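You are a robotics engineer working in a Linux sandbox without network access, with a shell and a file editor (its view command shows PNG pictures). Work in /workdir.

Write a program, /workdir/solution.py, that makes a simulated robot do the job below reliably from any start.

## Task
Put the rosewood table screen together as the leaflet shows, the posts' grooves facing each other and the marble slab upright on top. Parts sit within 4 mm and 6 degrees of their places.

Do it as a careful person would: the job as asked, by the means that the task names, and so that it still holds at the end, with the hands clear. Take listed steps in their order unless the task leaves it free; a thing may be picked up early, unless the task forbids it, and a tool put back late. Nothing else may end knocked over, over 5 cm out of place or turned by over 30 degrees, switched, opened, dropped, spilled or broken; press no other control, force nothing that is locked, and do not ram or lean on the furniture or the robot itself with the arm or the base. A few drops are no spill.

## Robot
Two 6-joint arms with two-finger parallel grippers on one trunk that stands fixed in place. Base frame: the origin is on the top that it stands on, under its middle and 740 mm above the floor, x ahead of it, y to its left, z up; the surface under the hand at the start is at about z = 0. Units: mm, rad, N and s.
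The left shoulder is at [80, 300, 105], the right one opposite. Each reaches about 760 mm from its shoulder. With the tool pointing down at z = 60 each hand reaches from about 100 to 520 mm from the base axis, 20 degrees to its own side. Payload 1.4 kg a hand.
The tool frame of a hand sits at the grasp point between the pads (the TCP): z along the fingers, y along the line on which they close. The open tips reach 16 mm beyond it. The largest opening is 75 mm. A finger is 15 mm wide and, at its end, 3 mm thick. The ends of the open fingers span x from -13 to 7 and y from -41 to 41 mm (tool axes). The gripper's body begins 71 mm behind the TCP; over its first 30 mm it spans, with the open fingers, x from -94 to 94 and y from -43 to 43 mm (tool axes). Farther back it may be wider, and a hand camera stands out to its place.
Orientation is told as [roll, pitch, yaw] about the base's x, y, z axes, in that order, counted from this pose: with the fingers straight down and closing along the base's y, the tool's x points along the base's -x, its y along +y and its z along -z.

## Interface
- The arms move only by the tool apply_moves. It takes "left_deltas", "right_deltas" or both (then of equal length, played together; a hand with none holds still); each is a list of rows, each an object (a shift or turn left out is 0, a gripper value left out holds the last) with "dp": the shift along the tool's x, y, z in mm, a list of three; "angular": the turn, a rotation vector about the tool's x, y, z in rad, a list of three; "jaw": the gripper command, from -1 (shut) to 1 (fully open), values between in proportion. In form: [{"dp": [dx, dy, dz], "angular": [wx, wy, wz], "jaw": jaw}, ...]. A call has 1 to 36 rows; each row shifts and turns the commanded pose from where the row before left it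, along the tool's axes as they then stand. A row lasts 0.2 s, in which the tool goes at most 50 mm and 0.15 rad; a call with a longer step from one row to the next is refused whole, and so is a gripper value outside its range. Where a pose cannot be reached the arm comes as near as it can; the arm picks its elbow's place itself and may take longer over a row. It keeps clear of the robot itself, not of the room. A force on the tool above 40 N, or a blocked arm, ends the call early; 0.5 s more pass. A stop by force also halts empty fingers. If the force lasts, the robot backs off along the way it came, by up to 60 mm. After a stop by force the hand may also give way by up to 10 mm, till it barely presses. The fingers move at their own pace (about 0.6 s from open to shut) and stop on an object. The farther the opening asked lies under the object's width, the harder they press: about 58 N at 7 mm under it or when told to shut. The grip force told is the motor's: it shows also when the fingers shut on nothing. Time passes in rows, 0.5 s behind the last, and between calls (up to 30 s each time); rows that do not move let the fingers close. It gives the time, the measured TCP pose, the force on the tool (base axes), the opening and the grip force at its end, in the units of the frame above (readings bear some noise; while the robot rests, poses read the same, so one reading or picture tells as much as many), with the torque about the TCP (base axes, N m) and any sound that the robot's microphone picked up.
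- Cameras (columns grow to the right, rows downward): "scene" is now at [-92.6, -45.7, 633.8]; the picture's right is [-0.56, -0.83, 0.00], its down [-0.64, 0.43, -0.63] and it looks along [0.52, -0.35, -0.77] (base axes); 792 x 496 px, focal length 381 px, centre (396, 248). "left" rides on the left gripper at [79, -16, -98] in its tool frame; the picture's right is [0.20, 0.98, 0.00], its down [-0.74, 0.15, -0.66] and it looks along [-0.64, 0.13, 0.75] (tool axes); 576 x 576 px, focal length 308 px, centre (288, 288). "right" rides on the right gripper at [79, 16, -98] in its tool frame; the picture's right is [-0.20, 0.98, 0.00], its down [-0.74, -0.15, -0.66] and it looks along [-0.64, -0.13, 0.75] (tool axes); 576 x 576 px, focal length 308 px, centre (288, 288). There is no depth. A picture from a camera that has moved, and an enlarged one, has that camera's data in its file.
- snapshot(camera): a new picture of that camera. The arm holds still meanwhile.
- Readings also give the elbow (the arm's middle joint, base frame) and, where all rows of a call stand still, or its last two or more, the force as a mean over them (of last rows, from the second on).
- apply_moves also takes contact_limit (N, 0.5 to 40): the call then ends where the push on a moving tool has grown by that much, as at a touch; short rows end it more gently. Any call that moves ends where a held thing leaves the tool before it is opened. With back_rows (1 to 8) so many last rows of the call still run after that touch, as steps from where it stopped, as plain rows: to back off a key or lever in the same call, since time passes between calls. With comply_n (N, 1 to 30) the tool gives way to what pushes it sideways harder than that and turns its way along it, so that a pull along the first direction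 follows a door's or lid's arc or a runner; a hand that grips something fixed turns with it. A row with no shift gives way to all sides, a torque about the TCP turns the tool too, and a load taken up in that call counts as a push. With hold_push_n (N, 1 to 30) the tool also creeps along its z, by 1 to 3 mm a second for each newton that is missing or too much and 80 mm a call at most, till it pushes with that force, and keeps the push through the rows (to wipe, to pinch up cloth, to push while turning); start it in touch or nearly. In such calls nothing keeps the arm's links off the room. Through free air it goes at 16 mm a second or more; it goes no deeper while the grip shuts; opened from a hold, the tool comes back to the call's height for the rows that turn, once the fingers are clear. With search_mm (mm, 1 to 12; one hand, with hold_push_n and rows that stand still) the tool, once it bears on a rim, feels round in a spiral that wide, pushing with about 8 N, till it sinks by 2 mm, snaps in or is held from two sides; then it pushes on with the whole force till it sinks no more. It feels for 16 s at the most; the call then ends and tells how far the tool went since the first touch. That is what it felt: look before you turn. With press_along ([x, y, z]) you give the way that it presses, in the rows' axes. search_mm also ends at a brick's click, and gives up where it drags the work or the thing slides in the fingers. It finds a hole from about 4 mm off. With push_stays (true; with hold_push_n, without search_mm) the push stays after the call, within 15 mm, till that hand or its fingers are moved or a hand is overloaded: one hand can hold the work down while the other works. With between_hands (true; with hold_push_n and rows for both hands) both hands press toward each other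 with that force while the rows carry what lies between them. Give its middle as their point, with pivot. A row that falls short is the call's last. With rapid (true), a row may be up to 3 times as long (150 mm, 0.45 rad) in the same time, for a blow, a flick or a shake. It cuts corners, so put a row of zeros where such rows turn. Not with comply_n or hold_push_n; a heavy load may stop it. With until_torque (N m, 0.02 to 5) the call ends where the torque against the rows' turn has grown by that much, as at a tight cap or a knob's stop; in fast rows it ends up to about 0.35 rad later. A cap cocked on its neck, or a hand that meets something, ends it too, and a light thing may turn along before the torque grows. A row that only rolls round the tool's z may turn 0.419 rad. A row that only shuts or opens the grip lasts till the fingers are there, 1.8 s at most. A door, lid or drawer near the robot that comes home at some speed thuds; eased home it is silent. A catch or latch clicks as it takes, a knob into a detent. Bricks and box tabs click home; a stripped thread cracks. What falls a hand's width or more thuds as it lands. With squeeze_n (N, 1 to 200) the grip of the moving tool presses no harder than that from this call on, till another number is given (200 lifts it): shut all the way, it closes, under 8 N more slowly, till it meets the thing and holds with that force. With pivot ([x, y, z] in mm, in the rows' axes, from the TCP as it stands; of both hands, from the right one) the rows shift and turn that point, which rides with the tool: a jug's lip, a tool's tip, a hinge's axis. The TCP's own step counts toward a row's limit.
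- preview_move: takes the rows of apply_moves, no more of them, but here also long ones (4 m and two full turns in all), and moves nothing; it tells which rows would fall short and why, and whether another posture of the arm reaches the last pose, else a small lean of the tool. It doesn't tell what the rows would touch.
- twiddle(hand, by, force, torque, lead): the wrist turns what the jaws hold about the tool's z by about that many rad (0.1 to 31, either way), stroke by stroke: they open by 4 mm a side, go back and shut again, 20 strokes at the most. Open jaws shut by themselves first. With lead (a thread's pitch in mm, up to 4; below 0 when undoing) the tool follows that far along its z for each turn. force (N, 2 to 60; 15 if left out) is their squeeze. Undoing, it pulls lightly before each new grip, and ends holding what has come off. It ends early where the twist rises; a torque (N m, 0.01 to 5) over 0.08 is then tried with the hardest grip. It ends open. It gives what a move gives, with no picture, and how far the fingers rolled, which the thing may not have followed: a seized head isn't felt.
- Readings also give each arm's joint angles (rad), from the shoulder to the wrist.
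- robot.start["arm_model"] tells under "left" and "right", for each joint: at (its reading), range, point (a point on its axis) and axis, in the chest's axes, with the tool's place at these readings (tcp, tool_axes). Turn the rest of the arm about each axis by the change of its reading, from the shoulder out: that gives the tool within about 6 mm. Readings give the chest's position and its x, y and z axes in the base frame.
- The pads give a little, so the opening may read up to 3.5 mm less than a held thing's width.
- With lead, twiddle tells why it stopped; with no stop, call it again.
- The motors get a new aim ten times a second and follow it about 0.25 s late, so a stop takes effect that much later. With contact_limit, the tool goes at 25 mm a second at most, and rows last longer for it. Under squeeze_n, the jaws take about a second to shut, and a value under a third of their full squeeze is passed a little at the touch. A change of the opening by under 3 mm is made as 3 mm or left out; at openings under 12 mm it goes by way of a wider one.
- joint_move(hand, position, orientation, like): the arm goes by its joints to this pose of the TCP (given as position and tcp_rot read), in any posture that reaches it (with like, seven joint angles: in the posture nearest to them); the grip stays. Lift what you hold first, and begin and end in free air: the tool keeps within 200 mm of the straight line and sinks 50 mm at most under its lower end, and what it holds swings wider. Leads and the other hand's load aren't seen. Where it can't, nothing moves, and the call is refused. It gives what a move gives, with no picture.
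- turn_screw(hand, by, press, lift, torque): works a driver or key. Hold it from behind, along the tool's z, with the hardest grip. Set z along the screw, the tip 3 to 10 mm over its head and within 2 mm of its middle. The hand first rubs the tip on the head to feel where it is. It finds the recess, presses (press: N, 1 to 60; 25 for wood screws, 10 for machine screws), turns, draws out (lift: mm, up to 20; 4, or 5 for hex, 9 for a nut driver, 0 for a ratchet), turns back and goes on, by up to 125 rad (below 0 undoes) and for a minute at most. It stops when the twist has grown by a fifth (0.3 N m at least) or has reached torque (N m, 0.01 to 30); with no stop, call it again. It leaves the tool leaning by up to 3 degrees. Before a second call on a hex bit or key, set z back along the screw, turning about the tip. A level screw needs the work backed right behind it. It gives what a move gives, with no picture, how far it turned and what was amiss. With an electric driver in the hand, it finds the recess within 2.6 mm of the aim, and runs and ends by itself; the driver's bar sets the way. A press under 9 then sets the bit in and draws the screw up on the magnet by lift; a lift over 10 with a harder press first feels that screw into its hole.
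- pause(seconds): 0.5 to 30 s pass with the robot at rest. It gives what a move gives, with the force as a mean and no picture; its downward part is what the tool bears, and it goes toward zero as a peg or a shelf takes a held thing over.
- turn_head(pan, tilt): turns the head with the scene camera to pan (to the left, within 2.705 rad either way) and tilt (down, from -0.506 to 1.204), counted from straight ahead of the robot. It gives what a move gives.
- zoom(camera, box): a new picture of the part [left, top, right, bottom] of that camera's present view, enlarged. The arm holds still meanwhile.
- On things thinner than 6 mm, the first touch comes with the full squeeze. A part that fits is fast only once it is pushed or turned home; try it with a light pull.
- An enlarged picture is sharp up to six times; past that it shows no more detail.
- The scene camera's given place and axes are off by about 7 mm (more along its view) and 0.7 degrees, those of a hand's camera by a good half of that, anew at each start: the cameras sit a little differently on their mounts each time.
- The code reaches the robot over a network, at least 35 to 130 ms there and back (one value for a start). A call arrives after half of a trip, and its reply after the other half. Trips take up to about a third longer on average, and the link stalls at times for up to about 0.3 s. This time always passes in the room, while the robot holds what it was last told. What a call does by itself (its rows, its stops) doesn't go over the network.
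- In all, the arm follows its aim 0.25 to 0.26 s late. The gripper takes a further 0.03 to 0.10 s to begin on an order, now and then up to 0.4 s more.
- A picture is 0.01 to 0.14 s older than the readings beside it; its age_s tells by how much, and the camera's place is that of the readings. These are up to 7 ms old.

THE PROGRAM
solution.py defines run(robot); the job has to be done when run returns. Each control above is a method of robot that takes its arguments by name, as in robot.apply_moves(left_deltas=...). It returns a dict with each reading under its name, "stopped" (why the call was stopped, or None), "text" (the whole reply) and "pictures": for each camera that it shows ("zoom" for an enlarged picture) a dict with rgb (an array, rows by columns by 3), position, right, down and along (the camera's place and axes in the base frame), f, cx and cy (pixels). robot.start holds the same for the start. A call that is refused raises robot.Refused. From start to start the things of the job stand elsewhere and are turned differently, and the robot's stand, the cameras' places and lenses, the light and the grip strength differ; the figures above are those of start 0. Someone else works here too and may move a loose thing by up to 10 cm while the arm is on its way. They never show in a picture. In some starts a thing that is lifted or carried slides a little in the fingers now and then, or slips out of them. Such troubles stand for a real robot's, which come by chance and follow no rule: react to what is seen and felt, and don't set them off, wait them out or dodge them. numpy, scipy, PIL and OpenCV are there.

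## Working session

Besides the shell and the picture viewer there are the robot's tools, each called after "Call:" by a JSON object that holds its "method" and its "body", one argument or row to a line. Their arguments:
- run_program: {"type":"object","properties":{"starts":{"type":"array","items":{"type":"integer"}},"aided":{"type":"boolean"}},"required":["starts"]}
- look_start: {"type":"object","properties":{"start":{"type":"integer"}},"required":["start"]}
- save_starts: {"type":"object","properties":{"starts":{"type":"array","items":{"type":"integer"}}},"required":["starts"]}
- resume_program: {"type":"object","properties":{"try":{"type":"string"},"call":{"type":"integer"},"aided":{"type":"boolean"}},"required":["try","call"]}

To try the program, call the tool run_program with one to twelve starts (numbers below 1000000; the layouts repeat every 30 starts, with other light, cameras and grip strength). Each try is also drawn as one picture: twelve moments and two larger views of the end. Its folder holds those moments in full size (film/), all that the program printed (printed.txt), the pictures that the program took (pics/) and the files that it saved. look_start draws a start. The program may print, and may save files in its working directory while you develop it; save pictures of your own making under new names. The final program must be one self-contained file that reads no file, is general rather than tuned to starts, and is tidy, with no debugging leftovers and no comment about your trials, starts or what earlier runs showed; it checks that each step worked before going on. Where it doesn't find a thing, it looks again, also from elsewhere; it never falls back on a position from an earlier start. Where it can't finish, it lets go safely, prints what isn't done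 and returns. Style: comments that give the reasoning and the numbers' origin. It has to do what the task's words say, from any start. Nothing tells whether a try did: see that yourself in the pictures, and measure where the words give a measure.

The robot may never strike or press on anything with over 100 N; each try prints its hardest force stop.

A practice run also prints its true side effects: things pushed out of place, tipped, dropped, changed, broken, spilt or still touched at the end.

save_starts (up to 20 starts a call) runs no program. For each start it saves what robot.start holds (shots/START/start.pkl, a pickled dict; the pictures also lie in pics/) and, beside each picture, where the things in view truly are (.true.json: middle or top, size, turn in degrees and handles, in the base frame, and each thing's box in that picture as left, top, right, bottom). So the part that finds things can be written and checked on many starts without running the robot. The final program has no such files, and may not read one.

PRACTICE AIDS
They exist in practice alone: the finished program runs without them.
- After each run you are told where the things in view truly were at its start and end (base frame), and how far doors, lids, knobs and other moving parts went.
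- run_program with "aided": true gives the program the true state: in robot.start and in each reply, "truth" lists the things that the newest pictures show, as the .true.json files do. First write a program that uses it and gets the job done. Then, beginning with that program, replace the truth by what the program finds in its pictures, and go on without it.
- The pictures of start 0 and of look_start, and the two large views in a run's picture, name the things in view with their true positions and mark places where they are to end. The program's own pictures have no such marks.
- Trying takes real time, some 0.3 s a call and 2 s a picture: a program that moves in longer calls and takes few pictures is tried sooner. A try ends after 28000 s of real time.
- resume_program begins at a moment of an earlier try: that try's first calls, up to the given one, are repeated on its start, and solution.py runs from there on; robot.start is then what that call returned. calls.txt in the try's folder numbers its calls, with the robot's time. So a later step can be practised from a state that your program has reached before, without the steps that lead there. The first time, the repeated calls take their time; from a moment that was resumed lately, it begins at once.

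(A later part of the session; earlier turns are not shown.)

```bash
cd /workdir; sed -n 286,380p src/g_plan.py; cat dev/t17.py; cat dev/dbg.py; cat dev/xdrop.py; ls runs/051_start152/*.pkl
```

```text
        self.assembly = frozenset(['stand', *standing.values()])
        self.low = frozenset(name for name in scene if kind_of(name) in ('post', 'rail')) - self.assembly
        self.spaces, self.known_picks, self.known_ways = {}, {}, {}
        self.to_fill = sorted((seat for seat in SEATS if seat not in filled), key=lambda seat: seat not in standing)
        # The leaflet's order is kept, but the seats of one kind may be filled in any order.
        self.next_seats = [seat for seat in self.to_fill if kind_of(seat) == kind_of(self.to_fill[0])]
        if self.to_fill[0] in standing:
            del self.next_seats[1:]

    def moved(self, name, goal):
        """The planner for the same state with one thing elsewhere."""
        change, family = goal @ inverse(self.scene[name]), self.assembly if name == 'stand' else [name]
        scene = {other: change @ pose if other in family else pose for other, pose in self.scene.items()}
        return Planner(self.room, scene, self.standing, self.filled, self.failed)

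    def space(self, side, without=frozenset()):
        if (side, without) not in self.spaces:
            self.spaces[side, without] = self.room.space(side, bodies_of(self.scene, without))
        return self.spaces[side, without]

    def parts_for(self, seat):
        if seat in self.standing:
            return [self.standing[seat]]
        return [name for name in self.scene if kind_of(name) == kind_of(seat) and name not in self.assembly]

    def gone_by(self, seat):
        """The things that will have left their present places by this seat's turn."""
        return frozenset(name for name in self.scene if kind_of(name) in ORDER[:ORDER.index(kind_of(seat))])

    def toppled(self, name):
        return kind_of(name) in TOPPLING and self.scene[name][2, Z] < 0.7

    def picks(self, name, gone=frozenset()):
        """{key: (cost, tool pose)} for taking a thing from where it is."""
        if (name, gone) in self.known_picks:
            return self.known_picks[name, gone]
        found = self.known_picks[name, gone] = {}
        toppled = self.toppled(name)
        leans = np.array([0] if toppled or name in self.assembly else LEANS.get(kind_of(name), [0]))
        poses = self.scene[name] @ (PANEL_TURNS if toppled and name == 'panel' else [np.eye(4)])
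        # A bracket that stands would tip out of the shallow grips that are meant for a toppled one.
        grasps = [(number, grasp) for number, grasp in enumerate(GRASPS[kind_of(name)])
                  if grasp.square or kind_of(name) not in TOPPLING or toppled]
        for side, (number, grasp), pose in itertools.product(SIDES, grasps, poses):
            space, key = self.space(side, gone | {name}), (side, number)
            hand = pose @ grasp.pose
            pads = shift(*(hand @ shift(z=10))[:3, 3]) @ turn(Z, np.arctan2(hand[1, 1], hand[0, 1]) - np.pi / 2)
            raised = shift(z=(grasp.opening / 2 + 4) * np.abs(leans) * DEG)    # the lower finger keeps its height
            hands = raised @ pads @ turn(X, leans * DEG) @ inverse(pads) @ hand
            costs = space.strain(hands, LIFT_OUT + 12, SLACK_NOW) + np.abs(leans) / 2
            costs += sum(6 * np.exp(-np.dot(gap(grasp.pose, tried[2].pose), [1 / 30, 1 / (20 * DEG)]))
                         for tried in self.failed if tried[:2] == (name, side))
            for cost, hand in cheapest(zip(costs, hands)):
                if cost < found.get(key, NO_MOVE)[0]:
                    cost += space.tightness(side, grasp, hand)
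                    if cost < found.get(key, NO_MOVE)[0]:
                        found[key] = cost, hand
        return found

    def rest_of(self, name, as_it_lies=False):
        """How a thing can be set down on the table for a new grip; None if it cannot."""
        kind = kind_of(name)
        if kind not in RESTS or name in self.standing.values():
            return None
        if kind == 'panel':
            return RESTS[kind][as_it_lies] if self.toppled(name) else None
        # A post stays on the side it lies on: the fingers cannot get under it to roll it.
        rests = RESTS[kind][:None if as_it_lies or kind == 'post' else 1]
        return max(rests, key=lambda rest: rest[2, :3] @ self.scene[name][2, :3])

    def table_keys(self, name, as_it_lies=False):
        """The ways to hold a thing that keep the hand off the table when it rests there."""
        rest = self.rest_of(name, as_it_lies)
        return [(side, number) for side in SIDES for number, grasp in enumerate(GRASPS[kind_of(name)])
                if rest is not None and apply(rest @ grasp.pose, open_skin(side, grasp))[:, 2].min() > TIGHT]

    def beginnings(self, name, gone):
        """{key: rough cost} of getting a thing into the hand, at once or with a new grip."""
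        costs = {key: cost for key, (cost, _) in self.picks(name, gone).items()}
        extra = EXTRA_MOVE * (2.0 if kind_of(name) == 'bracket' else 1.2)    # a standing bracket may topple
        return {**{key: extra + min(costs.values(), default=np.inf) for key in self.table_keys(name)}, **costs}

    def holds(self, seat, pose, present, stands, keys, least):
        """{key: (cost for each pose of the stand, drop)} for holding a part at a pose on the stand."""
        kind, frame, found = kind_of(seat), frame_of(present), {}
        for side, number in keys:
            grasp, space = GRASPS[kind][number], self.space(side, self.assembly | self.gone_by(seat) | self.low)
            for drop in DROPS.get(kind, [0]) if grasp.square else ():
                end = shift(z=drop) @ pose
                tight = frame.tightness(side, grasp, end @ grasp.pose)
                if np.isfinite(tight):
                    cost = space.reach(grasp, stands @ end, TRAVEL[kind] + HOVER + 14 - drop, least, 100 * least)
                    found[side, number] = cost + tight + drop / 6, drop
                    break
        return found
# offline: panel dropped flat somewhere; can the planner finish?
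import time,sys,pickle,os
from t5 import *
def before_panel(s):
    f=f'/tmp/bp_{s}.pkl'
    P,room=world(s)
    if os.path.exists(f): return (*pickle.load(open(f,'rb')),room)
    standing={};filled=set();n=0
    while len(filled)<6:
        pl=Planner(room,P,standing,filled,[]);m=pl.next_move(n<4)
        P,n=advance(pl,P,m,standing,filled,n)
    pickle.dump((P,standing,filled),open(f,'wb'));return P,standing,filled,room
def advance(pl,P,m,standing,filled,n):
    if m.name=='stand': return pl.moved('stand',m.goal).scene,n+1
    P={**P,m.name:m.goal}
    if m.seat:
        standing[m.seat]=m.name;L=inverse(P['stand'])@m.goal
        if min(gap(L,SEATS[m.seat]@y)[1] for y in SYMMETRIES[kind_of(m.name)])<.1: filled.add(m.seat)
    return P,n
def go(s,seed):
    P,standing,filled,room=before_panel(s);rnd=np.random.default_rng(seed)
    pl=Planner(room,P,standing,filled,[]);spots=room.spots(20)@RESTS['panel'][1]
    mid=(P['holder'][:2,3]+P['stand'][:2,3])/2
    spots=spots[np.linalg.norm(spots[:,:2,3]-mid,axis=1)<170];spots=spots[pl.is_free('panel',spots,12.0)]
    P={**P,'panel':spots[rnd.integers(len(spots))]};out=[];t=time.time();n=0
    for it in range(9):
        if len(filled)==9: break
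        pl=Planner(room,P,standing,filled,[]);m=pl.next_move(n<4)
        if m is None: out.append('STUCK');break
        out.append(desc(m));P,n=advance(pl,P,m,standing,filled,n)
    print(s,'%.0fs'%(time.time()-t),' '.join(out).replace('stand','S'),flush=True)
if __name__=='__main__':
    for s in map(int,sys.argv[1:]): go(s,0)

# ======================= development appendix =======================
import pickle as _pk, time as _tm, traceback as _tb, base64 as _b64, zlib as _zl, sys as _sys
np.set_printoptions(precision=1, suppress=True, linewidth=220)
_LOG = open('log.txt', 'w'); _S = dict(calls=0, n=0, t0=_tm.time(), truth=None, t=0, pics=0)
OPT = dict(overlay=True, maxsteps=99)
def L(*a): print(f"[{_S['calls']}]", *a, file=_LOG, flush=True)
_print = print
def P(*a): _print(*a, flush=True); L('##', *a)
def print(*a, **k): _print(*a, **k) if k else P(f"c{_S['calls']}", *a)
def tw(T): return untwist(T) * [1, 1, 1, 1 / DEG, 1 / DEG, 1 / DEG]
class _Robot:
    def __init__(s, r): s.r = r; s.start = r.start; s.Refused = r.Refused
    def __getattr__(s, n):
        f = getattr(s.r, n)
        def g(**k):
            _S['calls'] += 1; r = f(**k); _S['t'] = r.get('t', _S['t'])
            if n in ('zoom', 'snapshot'): _S['pics'] += 1
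            if r.get('truth'): _S['truth'] = r['truth']
            if 'short by' in r.get('text', ''): P('SHORT', _S['calls'], [l[:200] for l in r['text'].split('\n') if 'short by' in l][:1])
            if r.get('stopped'): L('## STOP', n, r['stopped'])
            _S['last'] = r if 'right_ft_force' in r else _S.get('last')
            for key in r:
                if 'sound' in key and r[key]: P('SOUND', r[key])
            return r
        return g
def _overlay(view, members, pose, others, text, size=400):
    edges, _ = visible_edges(view, members, pose, others)
    px = view.project(apply(pose, edges.points)); im = (255 * (view.rgb / 255) ** 0.7).astype(np.uint8)
    if len(px): lo = px.min(0) - 25; hi = px.max(0) + 25; c = (lo + hi) / 2; h = max(hi - lo) / 2
    else: c = view.size / 2; h = max(view.size) / 2
    s = size / (2 * h); M = np.array([[s, 0, size / 2 - s * c[0]], [0, s, size / 2 - s * c[1]]])
    im = cv2.warpAffine(im, M, (size, size), flags=cv2.INTER_CUBIC)
    for p, w in zip(px, edges.weights):
        q = M @ [*p, 1]; cv2.circle(im, (int(round(q[0])), int(round(q[1]))), 0, (0, 255, 0) if w == 1 else (0, 255, 255), 1)
    cv2.putText(im, text, (3, 12), 0, 0.42, (255, 255, 0), 1)
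    return im
_OV = []
def _wrap(cls, name):
    def deco(f):
        o = getattr(cls, name); setattr(cls, name, lambda s, *a, **k: f(o, s, *a, **k))
    return deco
@_wrap(Eyes, 'fit')
def _(o, s, view, name, *a, **k):
    f = o(s, view, name, *a, **k); _S.setdefault('fits', []).append((name, f, s.belief.relative(view.camera, name)[0], s.model(view, name))); return f
def _report(view, res, taken=None):
    fits = _S.pop('fits', []); good = [x for x in fits if x[1]]
    if not good: return
    name, f, exp, (mem, oth) = max(good, key=lambda x: x[1].support if res == 'id' or str(res).startswith('risen') else 2 * (x[1] is taken) + (x is fits[0]))
    txt = f"{len(_OV)} c{_S['calls']} {view.camera[0]} {name} {res}{'-MOVED' if taken else ''} " + '/'.join(f'{x[1].support:.2f}' for x in good) + f' sh{f.shown:.2f}'
    L('  fit', txt, 'f', round(view.focal), tw(inverse(exp) @ f.pose))
    _OV.append(cv2.imencode('.jpg', _overlay(view, mem, f.pose, oth, txt)[..., ::-1], [1, 90])[1])
@_wrap(Eyes, 'recognise')
def _(o, s, view, name, *a, **k):
    _S.pop('fits', None); _S['taken'] = None; r = o(s, view, name, *a, **k); _report(view, r, _S['taken']); return r
_outdoes = outdoes
def outdoes(view, a, b):
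    r = _outdoes(view, a, b)
    if r: _S['taken'] = a
    return r
_slide_of = slide_of
def slide_of(*a):
    r = _slide_of(*a)
    if r: L('## slab slid', r)
    return r
@_wrap(Job, 'progress')
def _(o, s):
    r = o(s)
    if s.belief.parent.get('slab') == 'stand' and _S.get('prog') != _S['calls']:
        _S['prog'] = _S['calls']; L('## offsets', *[f"{n}{(s.belief.local[n] @ [*shape_of(n).centre, 1] - SEATS[k] @ [*shape_of(n).centre, 1])[:3]}" for k, n in r[0].items() if kind_of(n) in ('post', 'slab')])
    return r
@_wrap(Eyes, 'credit')
def _(o, s, view, name, fit):
    r = o(s, view, name, fit); L(f'    credit {name} support {fit.support:.2f} match {_S["match"]:.2f} size {fit.edges.weights.sum():.0f} -> {r:.0f}'); return r
_colour_match = colour_match
def colour_match(*a):
    _S['match'] = _colour_match(*a); return _S['match']
@_wrap(Eyes, 'view')
def _(o, s, *a, **k):
    _S['view'] = o(s, *a, **k); return _S['view']
@_wrap(Eyes, 'identify')
def _(o, s, *a, **k):
    _S.pop('fits', None); r = o(s, *a, **k); _report(_S['view'], 'id'); return r
_OBS = []
@_wrap(Belief, 'observe')
def _(o, s, observer, name, measured, information):
    if observer: _OBS.append(dict(call=_S['calls'], observer=observer, name=name, measured=measured, information=information, parent=s.parent[name], local=s.local[name], cam=s.local[observer],
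                     head=s.local.get('head'), joints=dict(s.joints), lag=dict(s.lag), load=dict(s.load)))
    return o(s, observer, name, measured, information)
@_wrap(Arm, 'learn')
def _(o, s, goal, *a):
    L('    learn miss', s.miss(goal), 'lead', s.lead * 1000); return o(s, goal, *a)
@_wrap(Job, 'rub')
def _(o, s, arm, hand, point, hop, radius):
    m = arm.miss(hand, point); r = o(s, arm, hand, point, hop, radius); L('## rub', np.abs(radius).max().round(1), m, '->', arm.miss(hand, point)); _S['seq'][-1] += '*'; return r
@_wrap(Arm, 'line')
def _(o, s, goals, *a, **k):
    r = o(s, goals, *a, **k); g = np.reshape(goals, (-1, 4, 4))[-1]
    L('   line to', g[:3, 3], 'miss', s.miss(g), 'F', np.array(_S['last'][s.side + '_ft_force']), 'w', round(s.opening(), 1)); return r
@_wrap(Arm, 'settle')
def _(o, s, goal, back, tol, point=(0, 0, 0)):
    r = o(s, goal, back, tol, point); L('   settled', s.miss(goal, point), 'rot', tw(inverse(s.pose()) @ goal)[3:], 'F', np.array(_S['last'][s.side + '_ft_force'])); return r
@_wrap(Arm, 'swing')
def _(o, s, q):
    r = o(s, q); q = q[-1]; L('   swing', s.side, q.round(2).tolist(), 'err mrad', (q - s.joints()) * 1000); return r
@_wrap(Arm, 'set_opening')
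def _(o, s, w):
    r = o(s, w); L('   jaw', w, '->', s.opening()); return r
def _desc(m):
    h = m.goal @ m.grasp.pose
    return f"{m.name}:{m.side[0]} -> {m.seat or (m.goal[:2, 3].round().tolist(), round(np.degrees(np.arctan2(m.goal[1, 0], m.goal[0, 0]))))} tilt {np.degrees(np.arccos(min(1,-h[2, 2]))):.0f} drop {m.drop}"
@_wrap(Planner, 'next_move')
def _(o, s, *a, **k):
    t = _tm.time(); m = o(s, *a, **k)
    L(f"## c{_S['calls']} {_tm.time() - _S['t0']:.0f}s plan({_tm.time() - t:.0f}s)", m and _desc(m)); m and L('ways', m.ways); _S.setdefault('seq', []).append(m and m.name[0] + m.name[-1] + m.side[0] + ('' if m.seat else '>')); return m
@_wrap(Job, 'take_stock')
def _(o, s):
    if s.troubles > OPT.get('maxtroubles', 4): raise SystemError('max troubles')
    L('## take stock'); return o(s)
@_wrap(Job, 'way_down')
def _(o, s, name, spot):
    r = o(s, name, spot)
    if spot.parent == 'stand' and kind_of(name) in BARS: L('   tops', *[(s.belief.local[p] @ [4, 0, 125, 1])[:2] for p in s.posts()])
    return r
@_wrap(Eyes, 'has_risen')
def _(o, s, cam, name):
    _S.pop('fits', None); r = o(s, cam, name); _report(_S['view'], f'risen{r}'); return r
@_wrap(Job, 'step')
def _(o, s):
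    _S['n'] += 1
    if _S['n'] > OPT['maxsteps'] or s.troubles > OPT.get('maxtroubles', 4): raise SystemError('max steps')
    _save(s, f"state_{_S['calls']}.pkl")
    for n, T in s.belief.scene().items(): L('  at', n, (T @ [*shape_of(n).centre, 1])[:3], 'rel', tw(s.belief.local[n]))
    return o(s)
class _Pk(_pk.Pickler):
    def persistent_id(s, o):
        if isinstance(o, _Robot): return 'robot'
        if isinstance(o, np.ndarray) and o.ndim == 3 and o.size > 300000: return 'img'
        if isinstance(o, type) and o.__name__ in globals() and globals()[o.__name__] is o and o.__module__ == Job.__module__: return 'cls' + o.__name__
def _dump(o):
    if isinstance(o, _Robot): return ('@robot',)
    if isinstance(o, Belief) and _S.get('inb'): return ('@belief',)
    if type(o).__name__ in ('Job', 'Belief', 'Arm', 'Eyes', 'View', 'Room'):
        return ('@obj', type(o).__name__, {k: [] if k == 'failed' else _dump(v) for k, v in vars(o).items() if k not in ('rgb', 'channels', 'robot', 'belief', 'arms', 'nominal')})
    if isinstance(o, dict): return {k: _dump(v) if k != 'failed' else [] for k, v in o.items()}
    return o
def _load(o):
    if isinstance(o, tuple) and o and isinstance(o[0], str) and o[0] == '@obj':
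        x = object.__new__(globals()[o[1]]); x.__dict__.update({k: _load(v) for k, v in o[2].items()}); return x
    if isinstance(o, dict): return {k: _load(v) for k, v in o.items()}
    return o
def _save(job, path):
    try: _pk.dump(dict(job=_dump(job), belief=_dump(job.belief), arms=_dump(job.arms), calls=_S['calls']), open(path, 'wb'))
    except Exception as e: P('save failed', repr(e))
def _restore(d, robot, job=None):
    d = _load(d); j = d['job']
    if job is not None: job.__dict__.update(vars(j)); j = job
    j.belief = d['belief']; j.arms = d['arms']; _S['calls'] = d['calls']
    for x in (j.eyes, *j.arms.values()): x.robot = robot; x.belief = j.belief
    j.eyes.arms = j.arms; j.robot = robot; j.room.belief = j.belief
    for k, a in j.arms.items():
        a.nominal = NOMINAL[k]
        if not hasattr(a, 'goal'): a.goal = a.nominal.joints(a.aim); a.heading = np.zeros(6); a.lead = np.zeros(6)
        if np.isscalar(j.belief.load[k]): j.belief.load[k] = NO_LOAD
    return j
STATE = None
_run = run
def run(robot):
    R = _Robot(robot)
    globals().update({k: v for k, v in OPT.items() if k.isupper()})
    if STATE:
        d = _pk.loads(_zl.decompress(_b64.b64decode(STATE)))
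        Job.__init__ = lambda s, r: _restore(d, r, s) and None
        Job.wake = lambda s: None
        if not OPT.get('stock'):
            _w, _t = Job.withdraw, Job.take_stock
            def _once(s): Job.withdraw, Job.take_stock = _w, _t
            Job.withdraw = lambda s: None; Job.take_stock = _once
    try: _run(R)
    except Exception as e: P('EXC', repr(e)); L(_tb.format_exc()); isinstance(e, (Trouble, SystemError)) or print(''.join(_tb.format_tb(e.__traceback__)[-2:])[-400:])
    _pk.dump(_OV, open('ov.pkl', 'wb')); _pk.dump(_OBS, open('obs.pkl', 'wb'))
    P(*_S.get('seq', [])); P(f"end calls {_S['calls']} pics {_S['pics']} real {_tm.time() - _S['t0']:.0f}s sim {_S['t']:.0f}s")

# --- experiment: let the panel go in mid-swing, to practise the recovery
_D = dict(armed=False, n=0)
@_wrap(Job, 'put')
def _(o, s, move, spot):
    _D['armed'] = move.name == OPT.get('what', 'panel') and spot.parent == 'stand' and _D['n'] < len(OPT['drops'])
    return o(s, move, spot)
@_wrap(Arm, 'swing')
def _(o, s, corners):
    if not _D['armed']: return o(s, corners)
    _D['armed'] = False; way = []; at = s.goal
    for c in corners: way += list(s.nominal.between(at, c, 30)); at = c
    k = max(3, int(OPT['drops'][_D['n']] * len(way))); _D['n'] += 1; play = s.play
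    def drop(rows):
        rows[max(len(rows) - 2, 0)]['jaw'] = 2 * (s.opening() + 5) / 75 - 1; play(rows)
    s.lead = np.zeros(6); s.play = drop; s.follow(way[max(k - 30, 0):k]); del s.play
    s.robot.pause(seconds=1); s.set_opening(0.0); P('DROP at', s.pose()[:3, 3])
    raise Trouble('dropped')
@_wrap(Job, 'step')
def _(o, s):
    if _S['truth']: P('truth', [(t.get('middle'), t.get('turn')) for t in _S['truth'] if OPT.get('what', 'panel') in str(t.get('name', t))][:1], end='') if 0 else L('truth', [t for t in _S['truth'] if OPT.get('what', 'panel') in str(t)][:1])
    n = OPT.get('what', 'panel')
    if s.belief.parent.get(n, 0) is None: T = s.belief.pose(n); P('believed', (T @ [*shape_of(n).centre, 1])[:3], 'up', T[2, :3] * 57.3)
    if s.belief.parent.get(n) == 'stand' and not OPT.get('finish'): raise SystemError('seated')
    return o(s)
runs/051_start152/obs.pkl
runs/051_start152/ov.pkl
runs/051_start152/state_1015.pkl
runs/051_start152/state_1042.pkl
runs/051_start152/state_1069.pkl
runs/051_start152/state_1096.pkl
runs/051_start152/state_1123.pkl
runs/051_start152/state_1152.pkl
runs/051_start152/state_1179.pkl
runs/051_start152/state_1209.pkl
runs/051_start152/state_465.pkl
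runs/051_start152/state_498.pkl
runs/051_start152/state_511.pkl
runs/051_start152/state_524.pkl
runs/051_start152/state_537.pkl
runs/051_start152/state_550.pkl
runs/051_start152/state_563.pkl
runs/051_start152/state_579.pkl
runs/051_start152/state_597.pkl
runs/051_start152/state_629.pkl
runs/051_start152/state_658.pkl
runs/051_start152/state_685.pkl
runs/051_start152/state_712.pkl
runs/051_start152/state_741.pkl
runs/051_start152/state_768.pkl
runs/051_start152/state_796.pkl
runs/051_start152/state_824.pkl
runs/051_start152/state_851.pkl
runs/051_start152/state_878.pkl
runs/051_start152/state_905.pkl
runs/051_start152/state_933.pkl
runs/051_start152/state_960.pkl
runs/051_start152/state_987.pkl
```

```bash
cd /workdir; sed -n 1,330p src/j_job.py
```

```text
# ---------------------------------------------------------------------------------------------
# The job
# ---------------------------------------------------------------------------------------------

PRACTICE_VIEWS = 6
PUSH = 2.5             # N; enough to overcome the joints' friction and slide down a chamfer
GIVE = 1.5             # mm by which the arm then reads lower, though the part has not moved
# Where a part that has landed on a rim is tried, and how widely it is rubbed there: (x, y, radius).
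# A chamfer catches it from 1.5 mm off.  For a bar, x is the way that frees it from a post's top.
PEG_TRIES = ((0, 0, 1.6), (0, 0, 2.4), (0, 0, 3.2), (-3.5, 0, 2.4), (1.5, 3.5, 2.4), (1.5, -3.5, 2.4),
             (-2.5, 4.5, 2.4), (-2.5, -4.5, 2.4), (4.5, 0, 2.4), (-6.5, 0, 2.4))
BAR_TRIES = ((0, 0, 3), (2, 0, 3), (2, 2.5, 3), (2, -2.5, 3), (4.5, 0, 4), (3, 5, 3), (3, -5, 3), (7, 0, 5), (10, 0, 5))
# A bar has under 1 mm of play lengthwise, so it goes in one end first: slanted, and moved aside.
# That leaves 2 mm either way before the shoulder lands on the post or the tenon misses the groove.
SLANT, ASIDE = 3.5 * DEG, 1.1
SPLAYED = 6.0          # mm between the posts' tops; a tenon beside its groove adds 9 or more
LEAN = spread([0.15, 0.15, 0.05], np.array([0.7, 0.7, 1.2]))    # of a post in its mortise
# Of the 4 mm and 6 degrees that the task allows, the rest is for the error of measuring.
SEATED, TRUE, SQUARE = 3.5, 2.5, 4.5 * DEG    # the slab is set true twice before less will do
MOST_STEPS, MOST_TROUBLES = 45, 12

# A place for a part: its pose in the parent's frame, how far above that it is let go, and the
# ways from there into free air for the laden hand and for the open one.
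Spot = namedtuple('Spot', 'parent pose drop laden_way open_way')
# A stretch of the way down: poses of the hand, the leading point in the tool frame, how far that
# point may be left above its goal, and the (shift, sways) to be tried if it is left higher.
# A shift that has helped is kept, until a stage begins `afresh`.
Stage = namedtuple('Stage', 'way point allowed tries afresh', defaults=[False])


class Job:
    def __init__(self, robot):
        self.robot, self.belief = robot, Belief()
        self.arms = {side: Arm(robot, self.belief, side) for side in SIDES}
        self.eyes = Eyes(robot, self.belief, self.arms)
        self.room = self.working = None
        self.practised, self.failed = set(), []
        self.steps = self.stand_moves = self.truings = self.troubles = 0

    # ----- Getting about

    def space(self, side):
        return self.room.space(side, bodies_of(self.belief.scene()))

    def skin(self, side):
        """The hand as it is now, with what it holds."""
        held = [apply(self.belief.local[name], shape_of(name).skin) for name in self.belief.family(side)[1:]]
        return np.vstack([hand_skin(side, round(self.arms[side].opening())), *held])

    def go(self, side, q):
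        for _ in range(3):
            if self.arms[side].travel(self.space(side), q, self.skin(side), (ROOMY, 12.0, 6.0)):
                return
            self.arms[side].rear()
        raise Trouble(f'the {side} arm finds no free way')

    def use(self, side):
        """Only one arm is out at a time."""
        if self.working not in (None, side):
            self.go(self.working, self.room.parked[self.working])
        self.working = side

    def wake(self):
        """Draw both arms in, out of the head camera's way."""
        parked, reach = {}, []
        for side, arm in self.arms.items():
            start = arm.joints()
            parked[side] = np.r_[start[0], PARKED[1:]]
            reach += [apply(pose, body.corners) for q in (start, parked[side])
                      for body, pose in NOMINAL[side].bodies(q, WIDEST)]
            # Up first: the hand may start right behind the slab.
            arm.swing([start - [0, 0.3, 0, 0, 0, 0], parked[side]])
            self.eyes.mount(side)
        self.room = Room(self.belief, parked, np.vstack(reach))

    def withdraw(self):
        """From wherever the working arm is: set down what it holds, back out and draw it in."""
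        if self.working is None:
            return
        side, belief = self.working, self.belief
        arm = self.arms[side]
        for name in belief.family(side)[1:]:
            if arm.opening() > 3.0:
                self.set_down(arm)
            self.eyes.forget(name)
        belief.load[side] = NO_LOAD
        if arm.squeezing:
            arm.set_opening(min(arm.opening() + 12, WIDEST))
        self.back_out(arm)
        self.use(None)

    def set_down(self, arm):
        """Lower the hand until it or its load meets something: straight down, or else by the shoulder."""
        space, skin, drops = self.space(arm.side), self.skin(arm.side), np.arange(0, 400, 2.0)
        plumb = space.arm.joints(shift(z=-drops) @ arm.pose())
        for way in (plumb, arm.joints() + np.outer(drops / 400, [0, 1, 0, 0, 0, 0])):
            way = way[:(slack(way) > 0).argmin() or None]
            free = space.clear(apply(space.arm.tool(way), skin), 0.5)
            if not free.all():
                return arm.follow(way[:free.argmin() + 1:2])

    def back_out(self, arm):
        space, skin = self.space(arm.side), self.skin(arm.side)
        for _ in range(4):
            if space.clear(apply(arm.pose(), skin), ROOMY):
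                return
            way = space.way_out(arm.pose(), skin)
            if way is not None:
                return arm.line(along(way, arm.pose()), 5.0)
            arm.rear()

    # ----- Finding things

    def take_stock(self):
        """Check what is known and find what is missing: with the head's camera, then with a hand's."""
        self.eyes.review()
        self.eyes.survey()
        if 'stand' in self.belief.parent or 'holder' in self.belief.parent:
            self.room.widen(self.belief.scene())
            self.look_round()
        if lacking := self.eyes.lacking():
            if self.troubles % 2:
                self.eyes.forget_loose_parts()
            raise Trouble(f"not found: {', '.join(lacking)}")
        if 'panel' in self.eyes.on_table():
            self.eyes.ground_panel()
        self.room.widen(self.belief.scene())
        self.use(None)
        for side, arm in self.arms.items():
            if (q := self.room.farther_out(side)) is not self.room.parked[side]:
                self.room.parked[side] = q
                arm.swing([q])
        if self.top_bar():
            self.inspect()

    def look_round(self):
        """Look into the head camera's blind spots, beginning where a thing was last, or near the others."""
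        table = np.mgrid[0:600:30, -630:631:30, 5:6].reshape(3, -1).T.astype(float)
        table = table[inside(self.room.limits, table)]
        known = self.belief.pose('stand' if 'stand' in self.belief.parent else 'holder')[:3, 3]
        worth = 0.1 + self.eyes.hidden(table)
        for looks in range(7):
            if not self.eyes.lacking():
                return
            last = self.eyes.last_seen.get(kind_of(self.eyes.lacking()[0]))
            middle, reach = (known, 200) if last is None or looks > 2 else (last, 70)
            near, options = np.exp(-np.linalg.norm(table - middle, axis=1) / reach), []
            for side in SIDES:
                q = self.free_postures(side)
                options.append((side, q, self.eyes.in_sight(side, q, table) @ (near * worth)))
            if side := self.peek(options):
                worth[self.eyes.in_sight(side, self.arms[side].joints()[None], table)[0]] *= 0.25

    def free_postures(self, side):
        """Random postures with the hand pointing down and so clear that the arm's errors do not matter."""
        random, space, found = np.random.default_rng(self.troubles), self.space(side), []
        for _ in range(15):
            q = random.uniform(JOINT_LOW + 0.2, JOINT_HIGH - 0.2, (10000, 6))
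            tools = NOMINAL[side].tool(q)
            q = q[(tools[:, 2, 2] < -0.4) & (np.abs(tools[:, 2, 3] - 180) < 80)
                  & (np.abs(NOMINAL[side].joints(tools) - q).max(1) < 1e-6)]
            found.append(q[space.fits(q, hand_skin(side, WIDEST)[::9], 45.0)])
        return np.vstack(found)

    def peek(self, options):
        """Look from the best posture that can be got to, of (side, postures, merits); tells the side."""
        for side, postures, merits in sorted(options, key=lambda option: -option[2].max(initial=-np.inf)):
            self.use(side)
            space, skin = self.space(side), hand_skin(side, WIDEST)
            if any(self.arms[side].travel(space, q, skin, (35.0, ROOMY)) for q in postures[np.argsort(-merits)[:20]]):
                self.eyes.glance(side)
                return side
        return None

    def practise(self, side):
        """Look at the stand or the holder from very different postures, to learn the arm's errors."""
        q = self.free_postures(side)
        marks = np.array([self.belief.pose(name)[:3, 3] + 20 * UP for name in ('stand', 'holder')])
        q = q[self.eyes.in_sight(side, q, marks).any(1)]
        chosen = [WORKING_POSTURE]
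        for _ in range(min(PRACTICE_VIEWS, len(q))):
            chosen.append(q[np.min([np.linalg.norm(q - other, axis=1) for other in chosen], 0).argmax()])
        del chosen[0]
        while chosen:
            here = self.arms[side].joints()
            nearest = chosen.pop(np.argmin([np.linalg.norm(here - other) for other in chosen]))
            self.peek([(side, q, -np.linalg.norm(q - nearest, axis=1))])
        self.practised.add(side)

    def must_see(self, side, names, extras=()):
        """Look with the hand's camera; what is not there, nor for the head's camera, is lost."""
        seen = self.eyes.look(side, [*extras, *names])
        for name in names:
            if seen[name] is False or seen[name] is None and self.belief.parent[name] is None:
                if not self.eyes.look('scene', [name])[name] and seen[name] is False:
                    if self.belief.parent[name] != side:
                        self.eyes.forget(name)
                    raise Trouble(f'the {name} is not where it was')

    # ----- Handling

    def grip(self, move, spot):
        name, side, grasp = move[:3]
        arm, belief = self.arms[side], self.belief
        names = [spot.parent, name] if spot.parent else [name]
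        if name == 'panel':
            belief.relabel(name, min(PANEL_TURNS, key=lambda turned: gap(belief.local[name] @ turned, spot.pose)[1]))
        on_part, way = inverse(belief.pose(name)) @ move.hand, spot.open_way

        def hand(back=0.0):
            return shift(*back * unit(way[0])) @ belief.pose(name) @ on_part

        arm.set_opening(grasp.opening)
        self.go(side, arm.joints_for(along(way, hand())[-1]))
        self.must_see(side, names)
        arm.line([*along(way, hand())[-2::-1], hand(22.0)], 10.0)
        self.must_see(side, names)
        arm.settle(hand(RUN_UP), way[0], 1.2)
        arm.line(hand())
        if np.linalg.norm(arm.miss(hand())) > 2.0:
            arm.learn(hand())
            arm.line(hand())
            if np.linalg.norm(arm.miss(hand())) > 6.0:
                raise Trouble(f'the hand does not get to the {name}')
        arm.set_opening(0.0)
        if not holds(arm, grasp):
            raise Trouble(f'the grip on the {name} is {arm.opening():.0f} mm wide')
        belief.hand_over(name, side, grasp.pose)

    def lift(self, move, spot):
        """Take the held part straight up out of the spot, and on into free air."""
        name, side = move[:2]
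        arm, belief = self.arms[side], self.belief
        belief.load[side] = WEIGHTS[kind_of(name)], belief.local[name][:3] @ [*shape_of(name).centre, 1]
        entry = entry_of(name, belief.pose(spot.parent) @ spot.pose, spot.parent == 'stand')
        start, way = arm.pose(), belief.pose(name)[:3, Z] if spot.parent == 'holder' else UP    # it may lean there
        lifted = shift(*way * (max(entry[2, 3] - belief.pose(name)[2, 3], 0) + 3)) @ start
        arm.line([start, lifted])
        if spot.parent == 'stand' and any(self.eyes.has_risen(camera, 'stand') for camera in (side, 'scene')):
            arm.line(start)
            self.let_go(move, spot)
            raise Trouble(f'the {name} sticks in the stand')
        arm.line(along(spot.laden_way, lifted), 8.0)
        self.must_see(side, [name])

    def rub(self, arm, hand, point, hop, sways):
        """Rub a part that has stopped short, with a light push straight down.

        The `sways` are three twists about the point, in the base's axes; the first two go round
        in an ellipse.  Friction would hold the part back, so it gets to a new place by a `hop`.
        """
        here = shift(z=-arm.miss(hand, point)[2]) @ hand
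        if hop:
            arm.line([shift(z=6) @ arm.pose(), shift(z=6) @ here, here])
        angles, middle = np.linspace(0, 3 * np.pi, 16), shift(*here[:3] @ [*point, 1])
        ease = np.minimum(1, np.minimum(angles, angles[::-1]) / 1.5)
        motions = (ease * [np.cos(angles), np.sin(angles), np.sin(angles * 5 / 3)]).T @ sways
        arm.line([middle @ twist(motion) @ inverse(middle) @ here for motion in motions], CREEP, PUSH, point)
        # The soft wrist makes the push, which is weak and askew unless the joints before it keep their place.
        if abs(arm.miss(here, point)[2]) < 2:
            arm.learn(here, 0.7 * (np.arange(6) < 3))

    def lower(self, arm, stages):
        """Creep down through the stages, until the part stops short and no try helps."""
        aside = np.eye(4)
        for way, point, allowed, tries, afresh in stages:
            first = aside = np.eye(4) if afresh else aside
            arm.line(aside @ way)
            tries, least, give = list(tries), -arm.miss(aside @ way[-1], point)[2], 0.0
            while (short := give - arm.miss(aside @ way[-1], point)[2]) > allowed:
                if short < least - 2:    # it has begun to sink
                    least = short
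                    arm.line(aside @ way[-1])
                elif tries:
                    step, sways = tries.pop(0)
                    aside, give = shift(*step) @ first, GIVE
                    self.rub(arm, aside @ way[-1], point, step.any(), sways)
                else:
                    return

    def way_down(self, name, spot):
        """The hand's pose over a spot and the stages from there, as things are now believed to be."""
        belief, depth = self.belief, depth_of(name, spot)
        goal, held = belief.pose(spot.parent) @ spot.pose, belief.local[name]
        hand, (lengthwise, across, _) = goal @ inverse(held), goal[:3, :3].T
        foot = apply(inverse(hand), np.r_[goal[:2, 3], apply(goal, shape_of(name).corners)[:, 2].min()][None])[0]
        over, none = shift(z=depth + HOVER) @ hand, np.zeros(3)
        if spot.parent is None:
            if kind_of(name) == 'bracket':
                # Its weight is near the straight edge.  Let go with a lean of 6 degrees that way it
                # falls, but so it does on the rebound from a lean of 1 degree the other way.
                hand = goal @ turn(Y, 2 * DEG) @ inverse(held)
            return shift(z=HOVER) @ hand, descent(hand, foot, 0.0)
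        if spot.parent == 'holder' or name not in BARS:
            tries = [(x * lengthwise + y * across, radius * np.diag([1, 1, 0, 0, 0, 1.3 * DEG])[[0, 1, 5]])
                     for x, y, radius in PEG_TRIES]
            mouth = Stage([shift(z=depth - 5.5) @ hand], foot, 3.0, tries)
            return over, [mouth, *descent(hand, foot, depth - 5.5, tries[:3])]
        # The posts may lean a little, so the bar is lined up with the mouths of their grooves.
        ends = apply(inverse(spot.pose), self.post_tops())[:, :2]
        span = ends[0] - ends[1]
        mouths = goal @ shift(*ends.mean(0), depth) @ turn(Z, np.arctan(span[1] / span[0]))
        near = np.sign(inverse(held)[0, 0])    # the end on the camera's side goes first
        aside, rise = near * (ASIDE + max(GROOVE_X - abs(span[0]) / 2, 0)), TENON_X * SLANT
        # The farther the end hangs below the hand, the less well it is known; missing the groove is the lesser harm.
        wide = aside + near * 0.7 * DEG * inverse(held)[2, 3]
        over, first, home, second = (mouths @ shift(x, 0, z) @ turn(Y, near * SLANT) @ inverse(held) for x, z in (
            (-wide, rise + HOVER), (-wide, rise - 5), (aside, rise - 5), (aside, -rise - 5)))
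        stages = [Stage(way, held[:3] @ [end * TENON_X, 0, 0, 1], 2.8,
                        [(y * across - x * end * lengthwise, np.outer([0, radius, 0], [*across, *none]))
                         for x, y, radius in BAR_TRIES]) for way, end in (([first], near), ([home, second], -near))]
        # In the grooves it can only bind, like a drawer; then it is rocked.
        rocks = [(none, size * np.array([[*across, *none], [*none, *across * DEG], [*none, *lengthwise * DEG / 2]]))
                 for size in (2.0, 3.0, 4.0)]
        # An end that has missed its groove just pushes the post aside; swept across, it snaps in.
        sweep = np.linspace(0, 2 * np.pi, 13)
        stages.append(Stage(mouths @ shift(0, 3.5 * np.sin(sweep), -9 - 1.5 * sweep) @ inverse(held), foot, 5.0, rocks))
        down = descent(shift(z=spot.drop) @ hand, foot, depth - 18 - spot.drop, rocks)
        return over, [*stages, down[0]._replace(afresh=True), *down[1:]]

    def posts(self):
        return [name for name in self.belief.family('stand') if kind_of(name) == 'post']

    def top_bar(self):
        """The bar that was put in last, in a list; an empty list if there is none."""
        return [name for name in BARS if self.belief.parent.get(name) == 'stand'][-1:]

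    def post_tops(self):
        """The floors of the grooves at their mouths, in the stand's frame."""
        return np.array([self.belief.local[post][:3] @ [POST_X - GROOVE_X, 0, POST_LENGTH, 1] for post in self.posts()])
```

```bash
cd /workdir; sed -n 330,560p src/j_job.py
```

```text
        return np.array([self.belief.local[post][:3] @ [POST_X - GROOVE_X, 0, POST_LENGTH, 1] for post in self.posts()])

    def splayed(self):
        return np.abs(self.post_tops()[:, X]).sum() > 2 * GROOVE_X + SPLAYED

    def unsettle(self, bars=()):
        """Whatever has touched the posts may have tipped or righted them, and shifted the bars."""
        for seat, name in self.progress()[0].items():
            if name in self.posts():
                self.belief.put(name, 'stand', SEATS[seat], LEAN)
            elif name in bars:
                pose = min(SEATS[seat] @ BOTH_WAYS, key=lambda pose: gap(pose, self.belief.local[name])[1])
                self.belief.put(name, 'stand', pose, self.eyes.freedoms(name)[0])

    def broadside(self, side):
        """Free postures from which a hand's camera sees the frame from its broad side, and their merits."""
        half, aside, down, roll = np.mgrid[0:181:180, -70:71:10, 20:61:10, 0:360:15].reshape(4, -1) * DEG
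        far = np.array([[230], [280], [330]])
        # The frame is to fill the upper half of the picture, over the fingers.
        cameras = (self.belief.pose('stand') @ shift(z=95) @ turn(Z, half + aside) @ turn(X, -90 * DEG - down)
                   @ turn(Z, roll) @ shift(z=-far) @ turn(X, -18 * DEG))
        space = self.space(side)
        q = space.arm.joints(cameras @ inverse(self.eyes.mounts[side])).reshape(-1, 6)
        good = space.fits(q, hand_skin(side, WIDEST)[::9], 35.0) & (slack(q) > 0.1)
        return side, q[good], (np.cos(aside) * np.cos(down) - np.abs(far - 290) / 1000).ravel()[good]

    def inspect(self):
        """Measure the posts and the top bar with a hand's camera too: the head may see them only end on."""
        names = [*self.posts(), *self.top_bar()]
        self.unsettle(names)
        if side := self.peek(map(self.broadside, sorted(self.practised))):
            self.eyes.look(side, names)
        self.use(None)
        self.eyes.look('scene', ['stand', *names])

    def put(self, move, spot):
        """Carry the held part to a spot and let it down; tells whether it went home."""
        name, side = move[:2]
        arm, belief = self.arms[side], self.belief
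        names = [name, spot.parent] if spot.parent else [name]
        posts = self.posts() if spot.parent == 'stand' and kind_of(name) in BARS else []
        if posts:
            self.unsettle()
            self.eyes.look('scene', [*posts, 'stand'])

        def entry():
            pose = entry_of(name, belief.pose(spot.parent) @ spot.pose, spot.parent == 'stand')
            return pose @ inverse(belief.local[name])

        def line_up():
            over, stages = self.way_down(name, spot)
            arm.settle(over, UP, 1.0 if spot.parent else 2.0, stages[0].point)

        self.go(side, arm.joints_for(along(spot.laden_way, entry())[-1]))
        self.must_see(side, names, posts)
        arm.line([*along(spot.laden_way, entry())[-2::-1], shift(z=6) @ entry()], 8.0)
        if spot.parent or kind_of(name) in TOPPLING:
            self.must_see(side, names, posts)
            line_up()
            # The hand's camera judges distance along its view poorly; the head's looks across it.
            self.eyes.look('scene', names)
        self.must_see(side, names, posts)
        line_up()
        self.lower(arm, self.way_down(name, spot)[1])
        # Once it is well in, it is let go even if it binds: it sinks by itself, or can be pressed later.
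        height = (belief.pose(name) - belief.pose(spot.parent) @ spot.pose)[2, 3]
        return height < max(depth_of(name, spot) - (14.0 if posts else 7.5), 4.0)

    def let_go(self, move, spot):
        name, side, grasp = move[:3]
        arm, belief = self.arms[side], self.belief
        belief.load[side], end = NO_LOAD, arm.pose()
        arm.line(end)    # takes the push off
        belief.put(name, spot.parent, spot.pose, spread(0.2, 0.2))
        belief.loosen(name, 0.1 * self.eyes.freedoms(name)[0])
        arm.set_opening(grasp.opening)
        arm.line(shift(*20 * unit(spot.open_way[0])) @ end)
        arm.line(along(spot.open_way, end), 8.0)
        self.must_see(side, [spot.parent, name] if spot.parent else [name])

    def carry(self, move, source, target):
        """Take the held part to the target; if it will not go in, back to where it came from."""
        arm, at = self.arms[move.side], source
        for spot in (target, target, source):
            try:
                if at:
                    self.lift(move, at)
                else:
                    self.back_out(arm)
                at = None
                if spot.parent in (None, *self.belief.parent):
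                    at = spot
                    if self.put(move, spot):
                        break
                    print(f'The {move.name} does not go home.')
            except Trouble as trouble:
                if not holds(arm, move.grasp):
                    raise
                print(f'Trouble: {trouble}.')
                at = None
        else:
            raise Trouble(f'the {move.name} can be put nowhere')
        self.let_go(move, spot)
        if spot is source:
            raise Trouble(f'the {move.name} had to be put back')

    def true_up(self, move, target):
        """Slide the slab over its seat, which takes rail and posts along, and press it down."""
        self.truings += 1
        stages = self.way_down('slab', target)[1]
        self.arms[move.side].line(stages[-1].way)
        self.lower(self.arms[move.side], [stages[-1]._replace(tries=stages[2].tries)])
        self.let_go(move, target)

    def drag(self, move, target):
        """Slide the stand with its parts to the target."""
        arm, belief = self.arms[move.side], self.belief
        start = belief.pose('stand')
        way = np.concatenate([start[None], straight(start, target.pose, 20, 0.1)]) @ inverse(belief.local['stand'])
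        try:
            arm.line(np.concatenate([shift(z=1) @ way, way[-1:]]), 6.0)
        finally:
            pose = belief.pose('stand')
            pose = shift(*pose[:2, 3]) @ turn(Z, np.arctan2(pose[1, 0], pose[0, 0]))
            belief.put('stand', None, pose, on_table('stand', pose, 4, 3))
        self.let_go(move, target._replace(pose=pose))

    # ----- The whole

    def progress(self):
        """Which part stands in which seat, and which of these seats are done."""
        standing, filled, parts = {}, set(), self.belief.family('stand')[1:]
        for name in parts:
            pose, kind = self.belief.local[name], kind_of(name)
            seat = min((seat for seat in SEATS if kind_of(seat) == kind), key=lambda seat: gap(SEATS[seat], pose)[0])
            standing[seat] = name
            middle, near = shift(*shape_of(name).centre), TRUE if kind == 'slab' and self.truings < 2 else SEATED
            home = any(np.less(gap(SEATS[seat] @ symmetry @ middle, pose @ middle), (near, SQUARE)).all()
                       for symmetry in SYMMETRIES[kind])
            # A panel or rail that stands a little high is pressed down by the next bar.
            if name in self.top_bar():
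                home = (home or name != 'slab' and pose[2, 3] < SEATS[seat][2, 3] + 12) and not self.splayed()
            elif kind != 'bracket' and self.top_bar():
                home = True    # the top bar cannot be home without them being so
            if home:
                filled.add(seat)
        return standing, filled

    def undone(self):
        return [seat for seat in SEATS if seat not in self.progress()[1]]

    def step(self):
        """Plan the next move from what is believed now and make it; tells the seat that it was for."""
        belief, (standing, filled) = self.belief, self.progress()
        self.steps += 1
        move = Planner(self.room, belief.scene(), standing, filled, self.failed).next_move(self.stand_moves < 4)
        if move is None:
            self.eyes.forget_loose_parts()
            raise Trouble('no way is found to go on')
        self.use(move.side)
        if move.side not in self.practised:
            return self.practise(move.side)
        origin, parent = belief.parent[move.name], 'stand' if move.seat else None
        source = Spot(origin, inverse(belief.pose(origin)) @ move.hand @ inverse(move.grasp.pose), 0, *move.ways[1::-1])
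        target = Spot(parent, inverse(belief.pose(parent)) @ move.goal, move.drop, *move.ways[2:])
        self.stand_moves += move.name == 'stand'
        # A grasp that has led to trouble costs more the next time, and so do those like it.
        self.failed.append((move.name, move.side, move.grasp))
        self.grip(move, source)
        if move.name == 'stand' and standing:
            self.drag(move, target)
        elif move.name == 'slab' and origin == 'stand' and not self.splayed():
            self.true_up(move, target)
        else:
            self.carry(move, source, target)
        self.failed.pop()
        # The groove of a fallen post may have been out of sight; now it shows at the top.
        if move.seat and kind_of(move.name) == 'post' and 'post' in self.eyes.fallen:
            self.eyes.forget(move.name)
        return move.seat

    def work(self):
        """Step by step; after each bar and after any trouble, draw back and see how things stand."""
        while self.troubles < MOST_TROUBLES:
            try:
                self.withdraw()
                self.take_stock()
                if not self.undone() or self.steps >= MOST_STEPS:
                    return
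                while self.undone() and not self.eyes.lacking() and self.steps < MOST_STEPS:
                    if self.step() in BARS:
                        break
            except (Trouble, self.robot.Refused) as trouble:
                self.troubles += 1
                print(f'Trouble: {trouble}.')


def along(way, pose):
    """The pose moved to each corner of a way."""
    return shift(*way.T) @ pose


def depth_of(name, spot):
    """How far a part goes into a spot."""
    return {None: 0.0, 'holder': SLOT_DEPTH, 'stand': TRAVEL.get(kind_of(name))}[spot.parent]


def descent(hand, point, height, tries=()):
    """Stages from this height down to a pose of the hand, and a little beyond.

    The arm is so soft that an aim even a whole stage below a touch presses with under 10 N.
    """
    heights = np.linspace(height, -2.5, int(max(height + 2.5, 0) / 15) + 2)[1:]
    return [Stage([shift(z=z) @ hand], point, 5.0, tries) for z in heights]


def holds(arm, grasp):
    """The pads give by up to 3.5 mm."""
    return -3.5 < arm.opening() - grasp.width < 2.0


def run(robot):
    job = Job(robot)
    try:
        job.wake()
        job.work()
        job.withdraw()
    except Trouble as trouble:
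        print(f'Trouble: {trouble}.')
    print(f"Not done: {', '.join(job.undone())}." if job.undone() else 'The screen is put together.')
```

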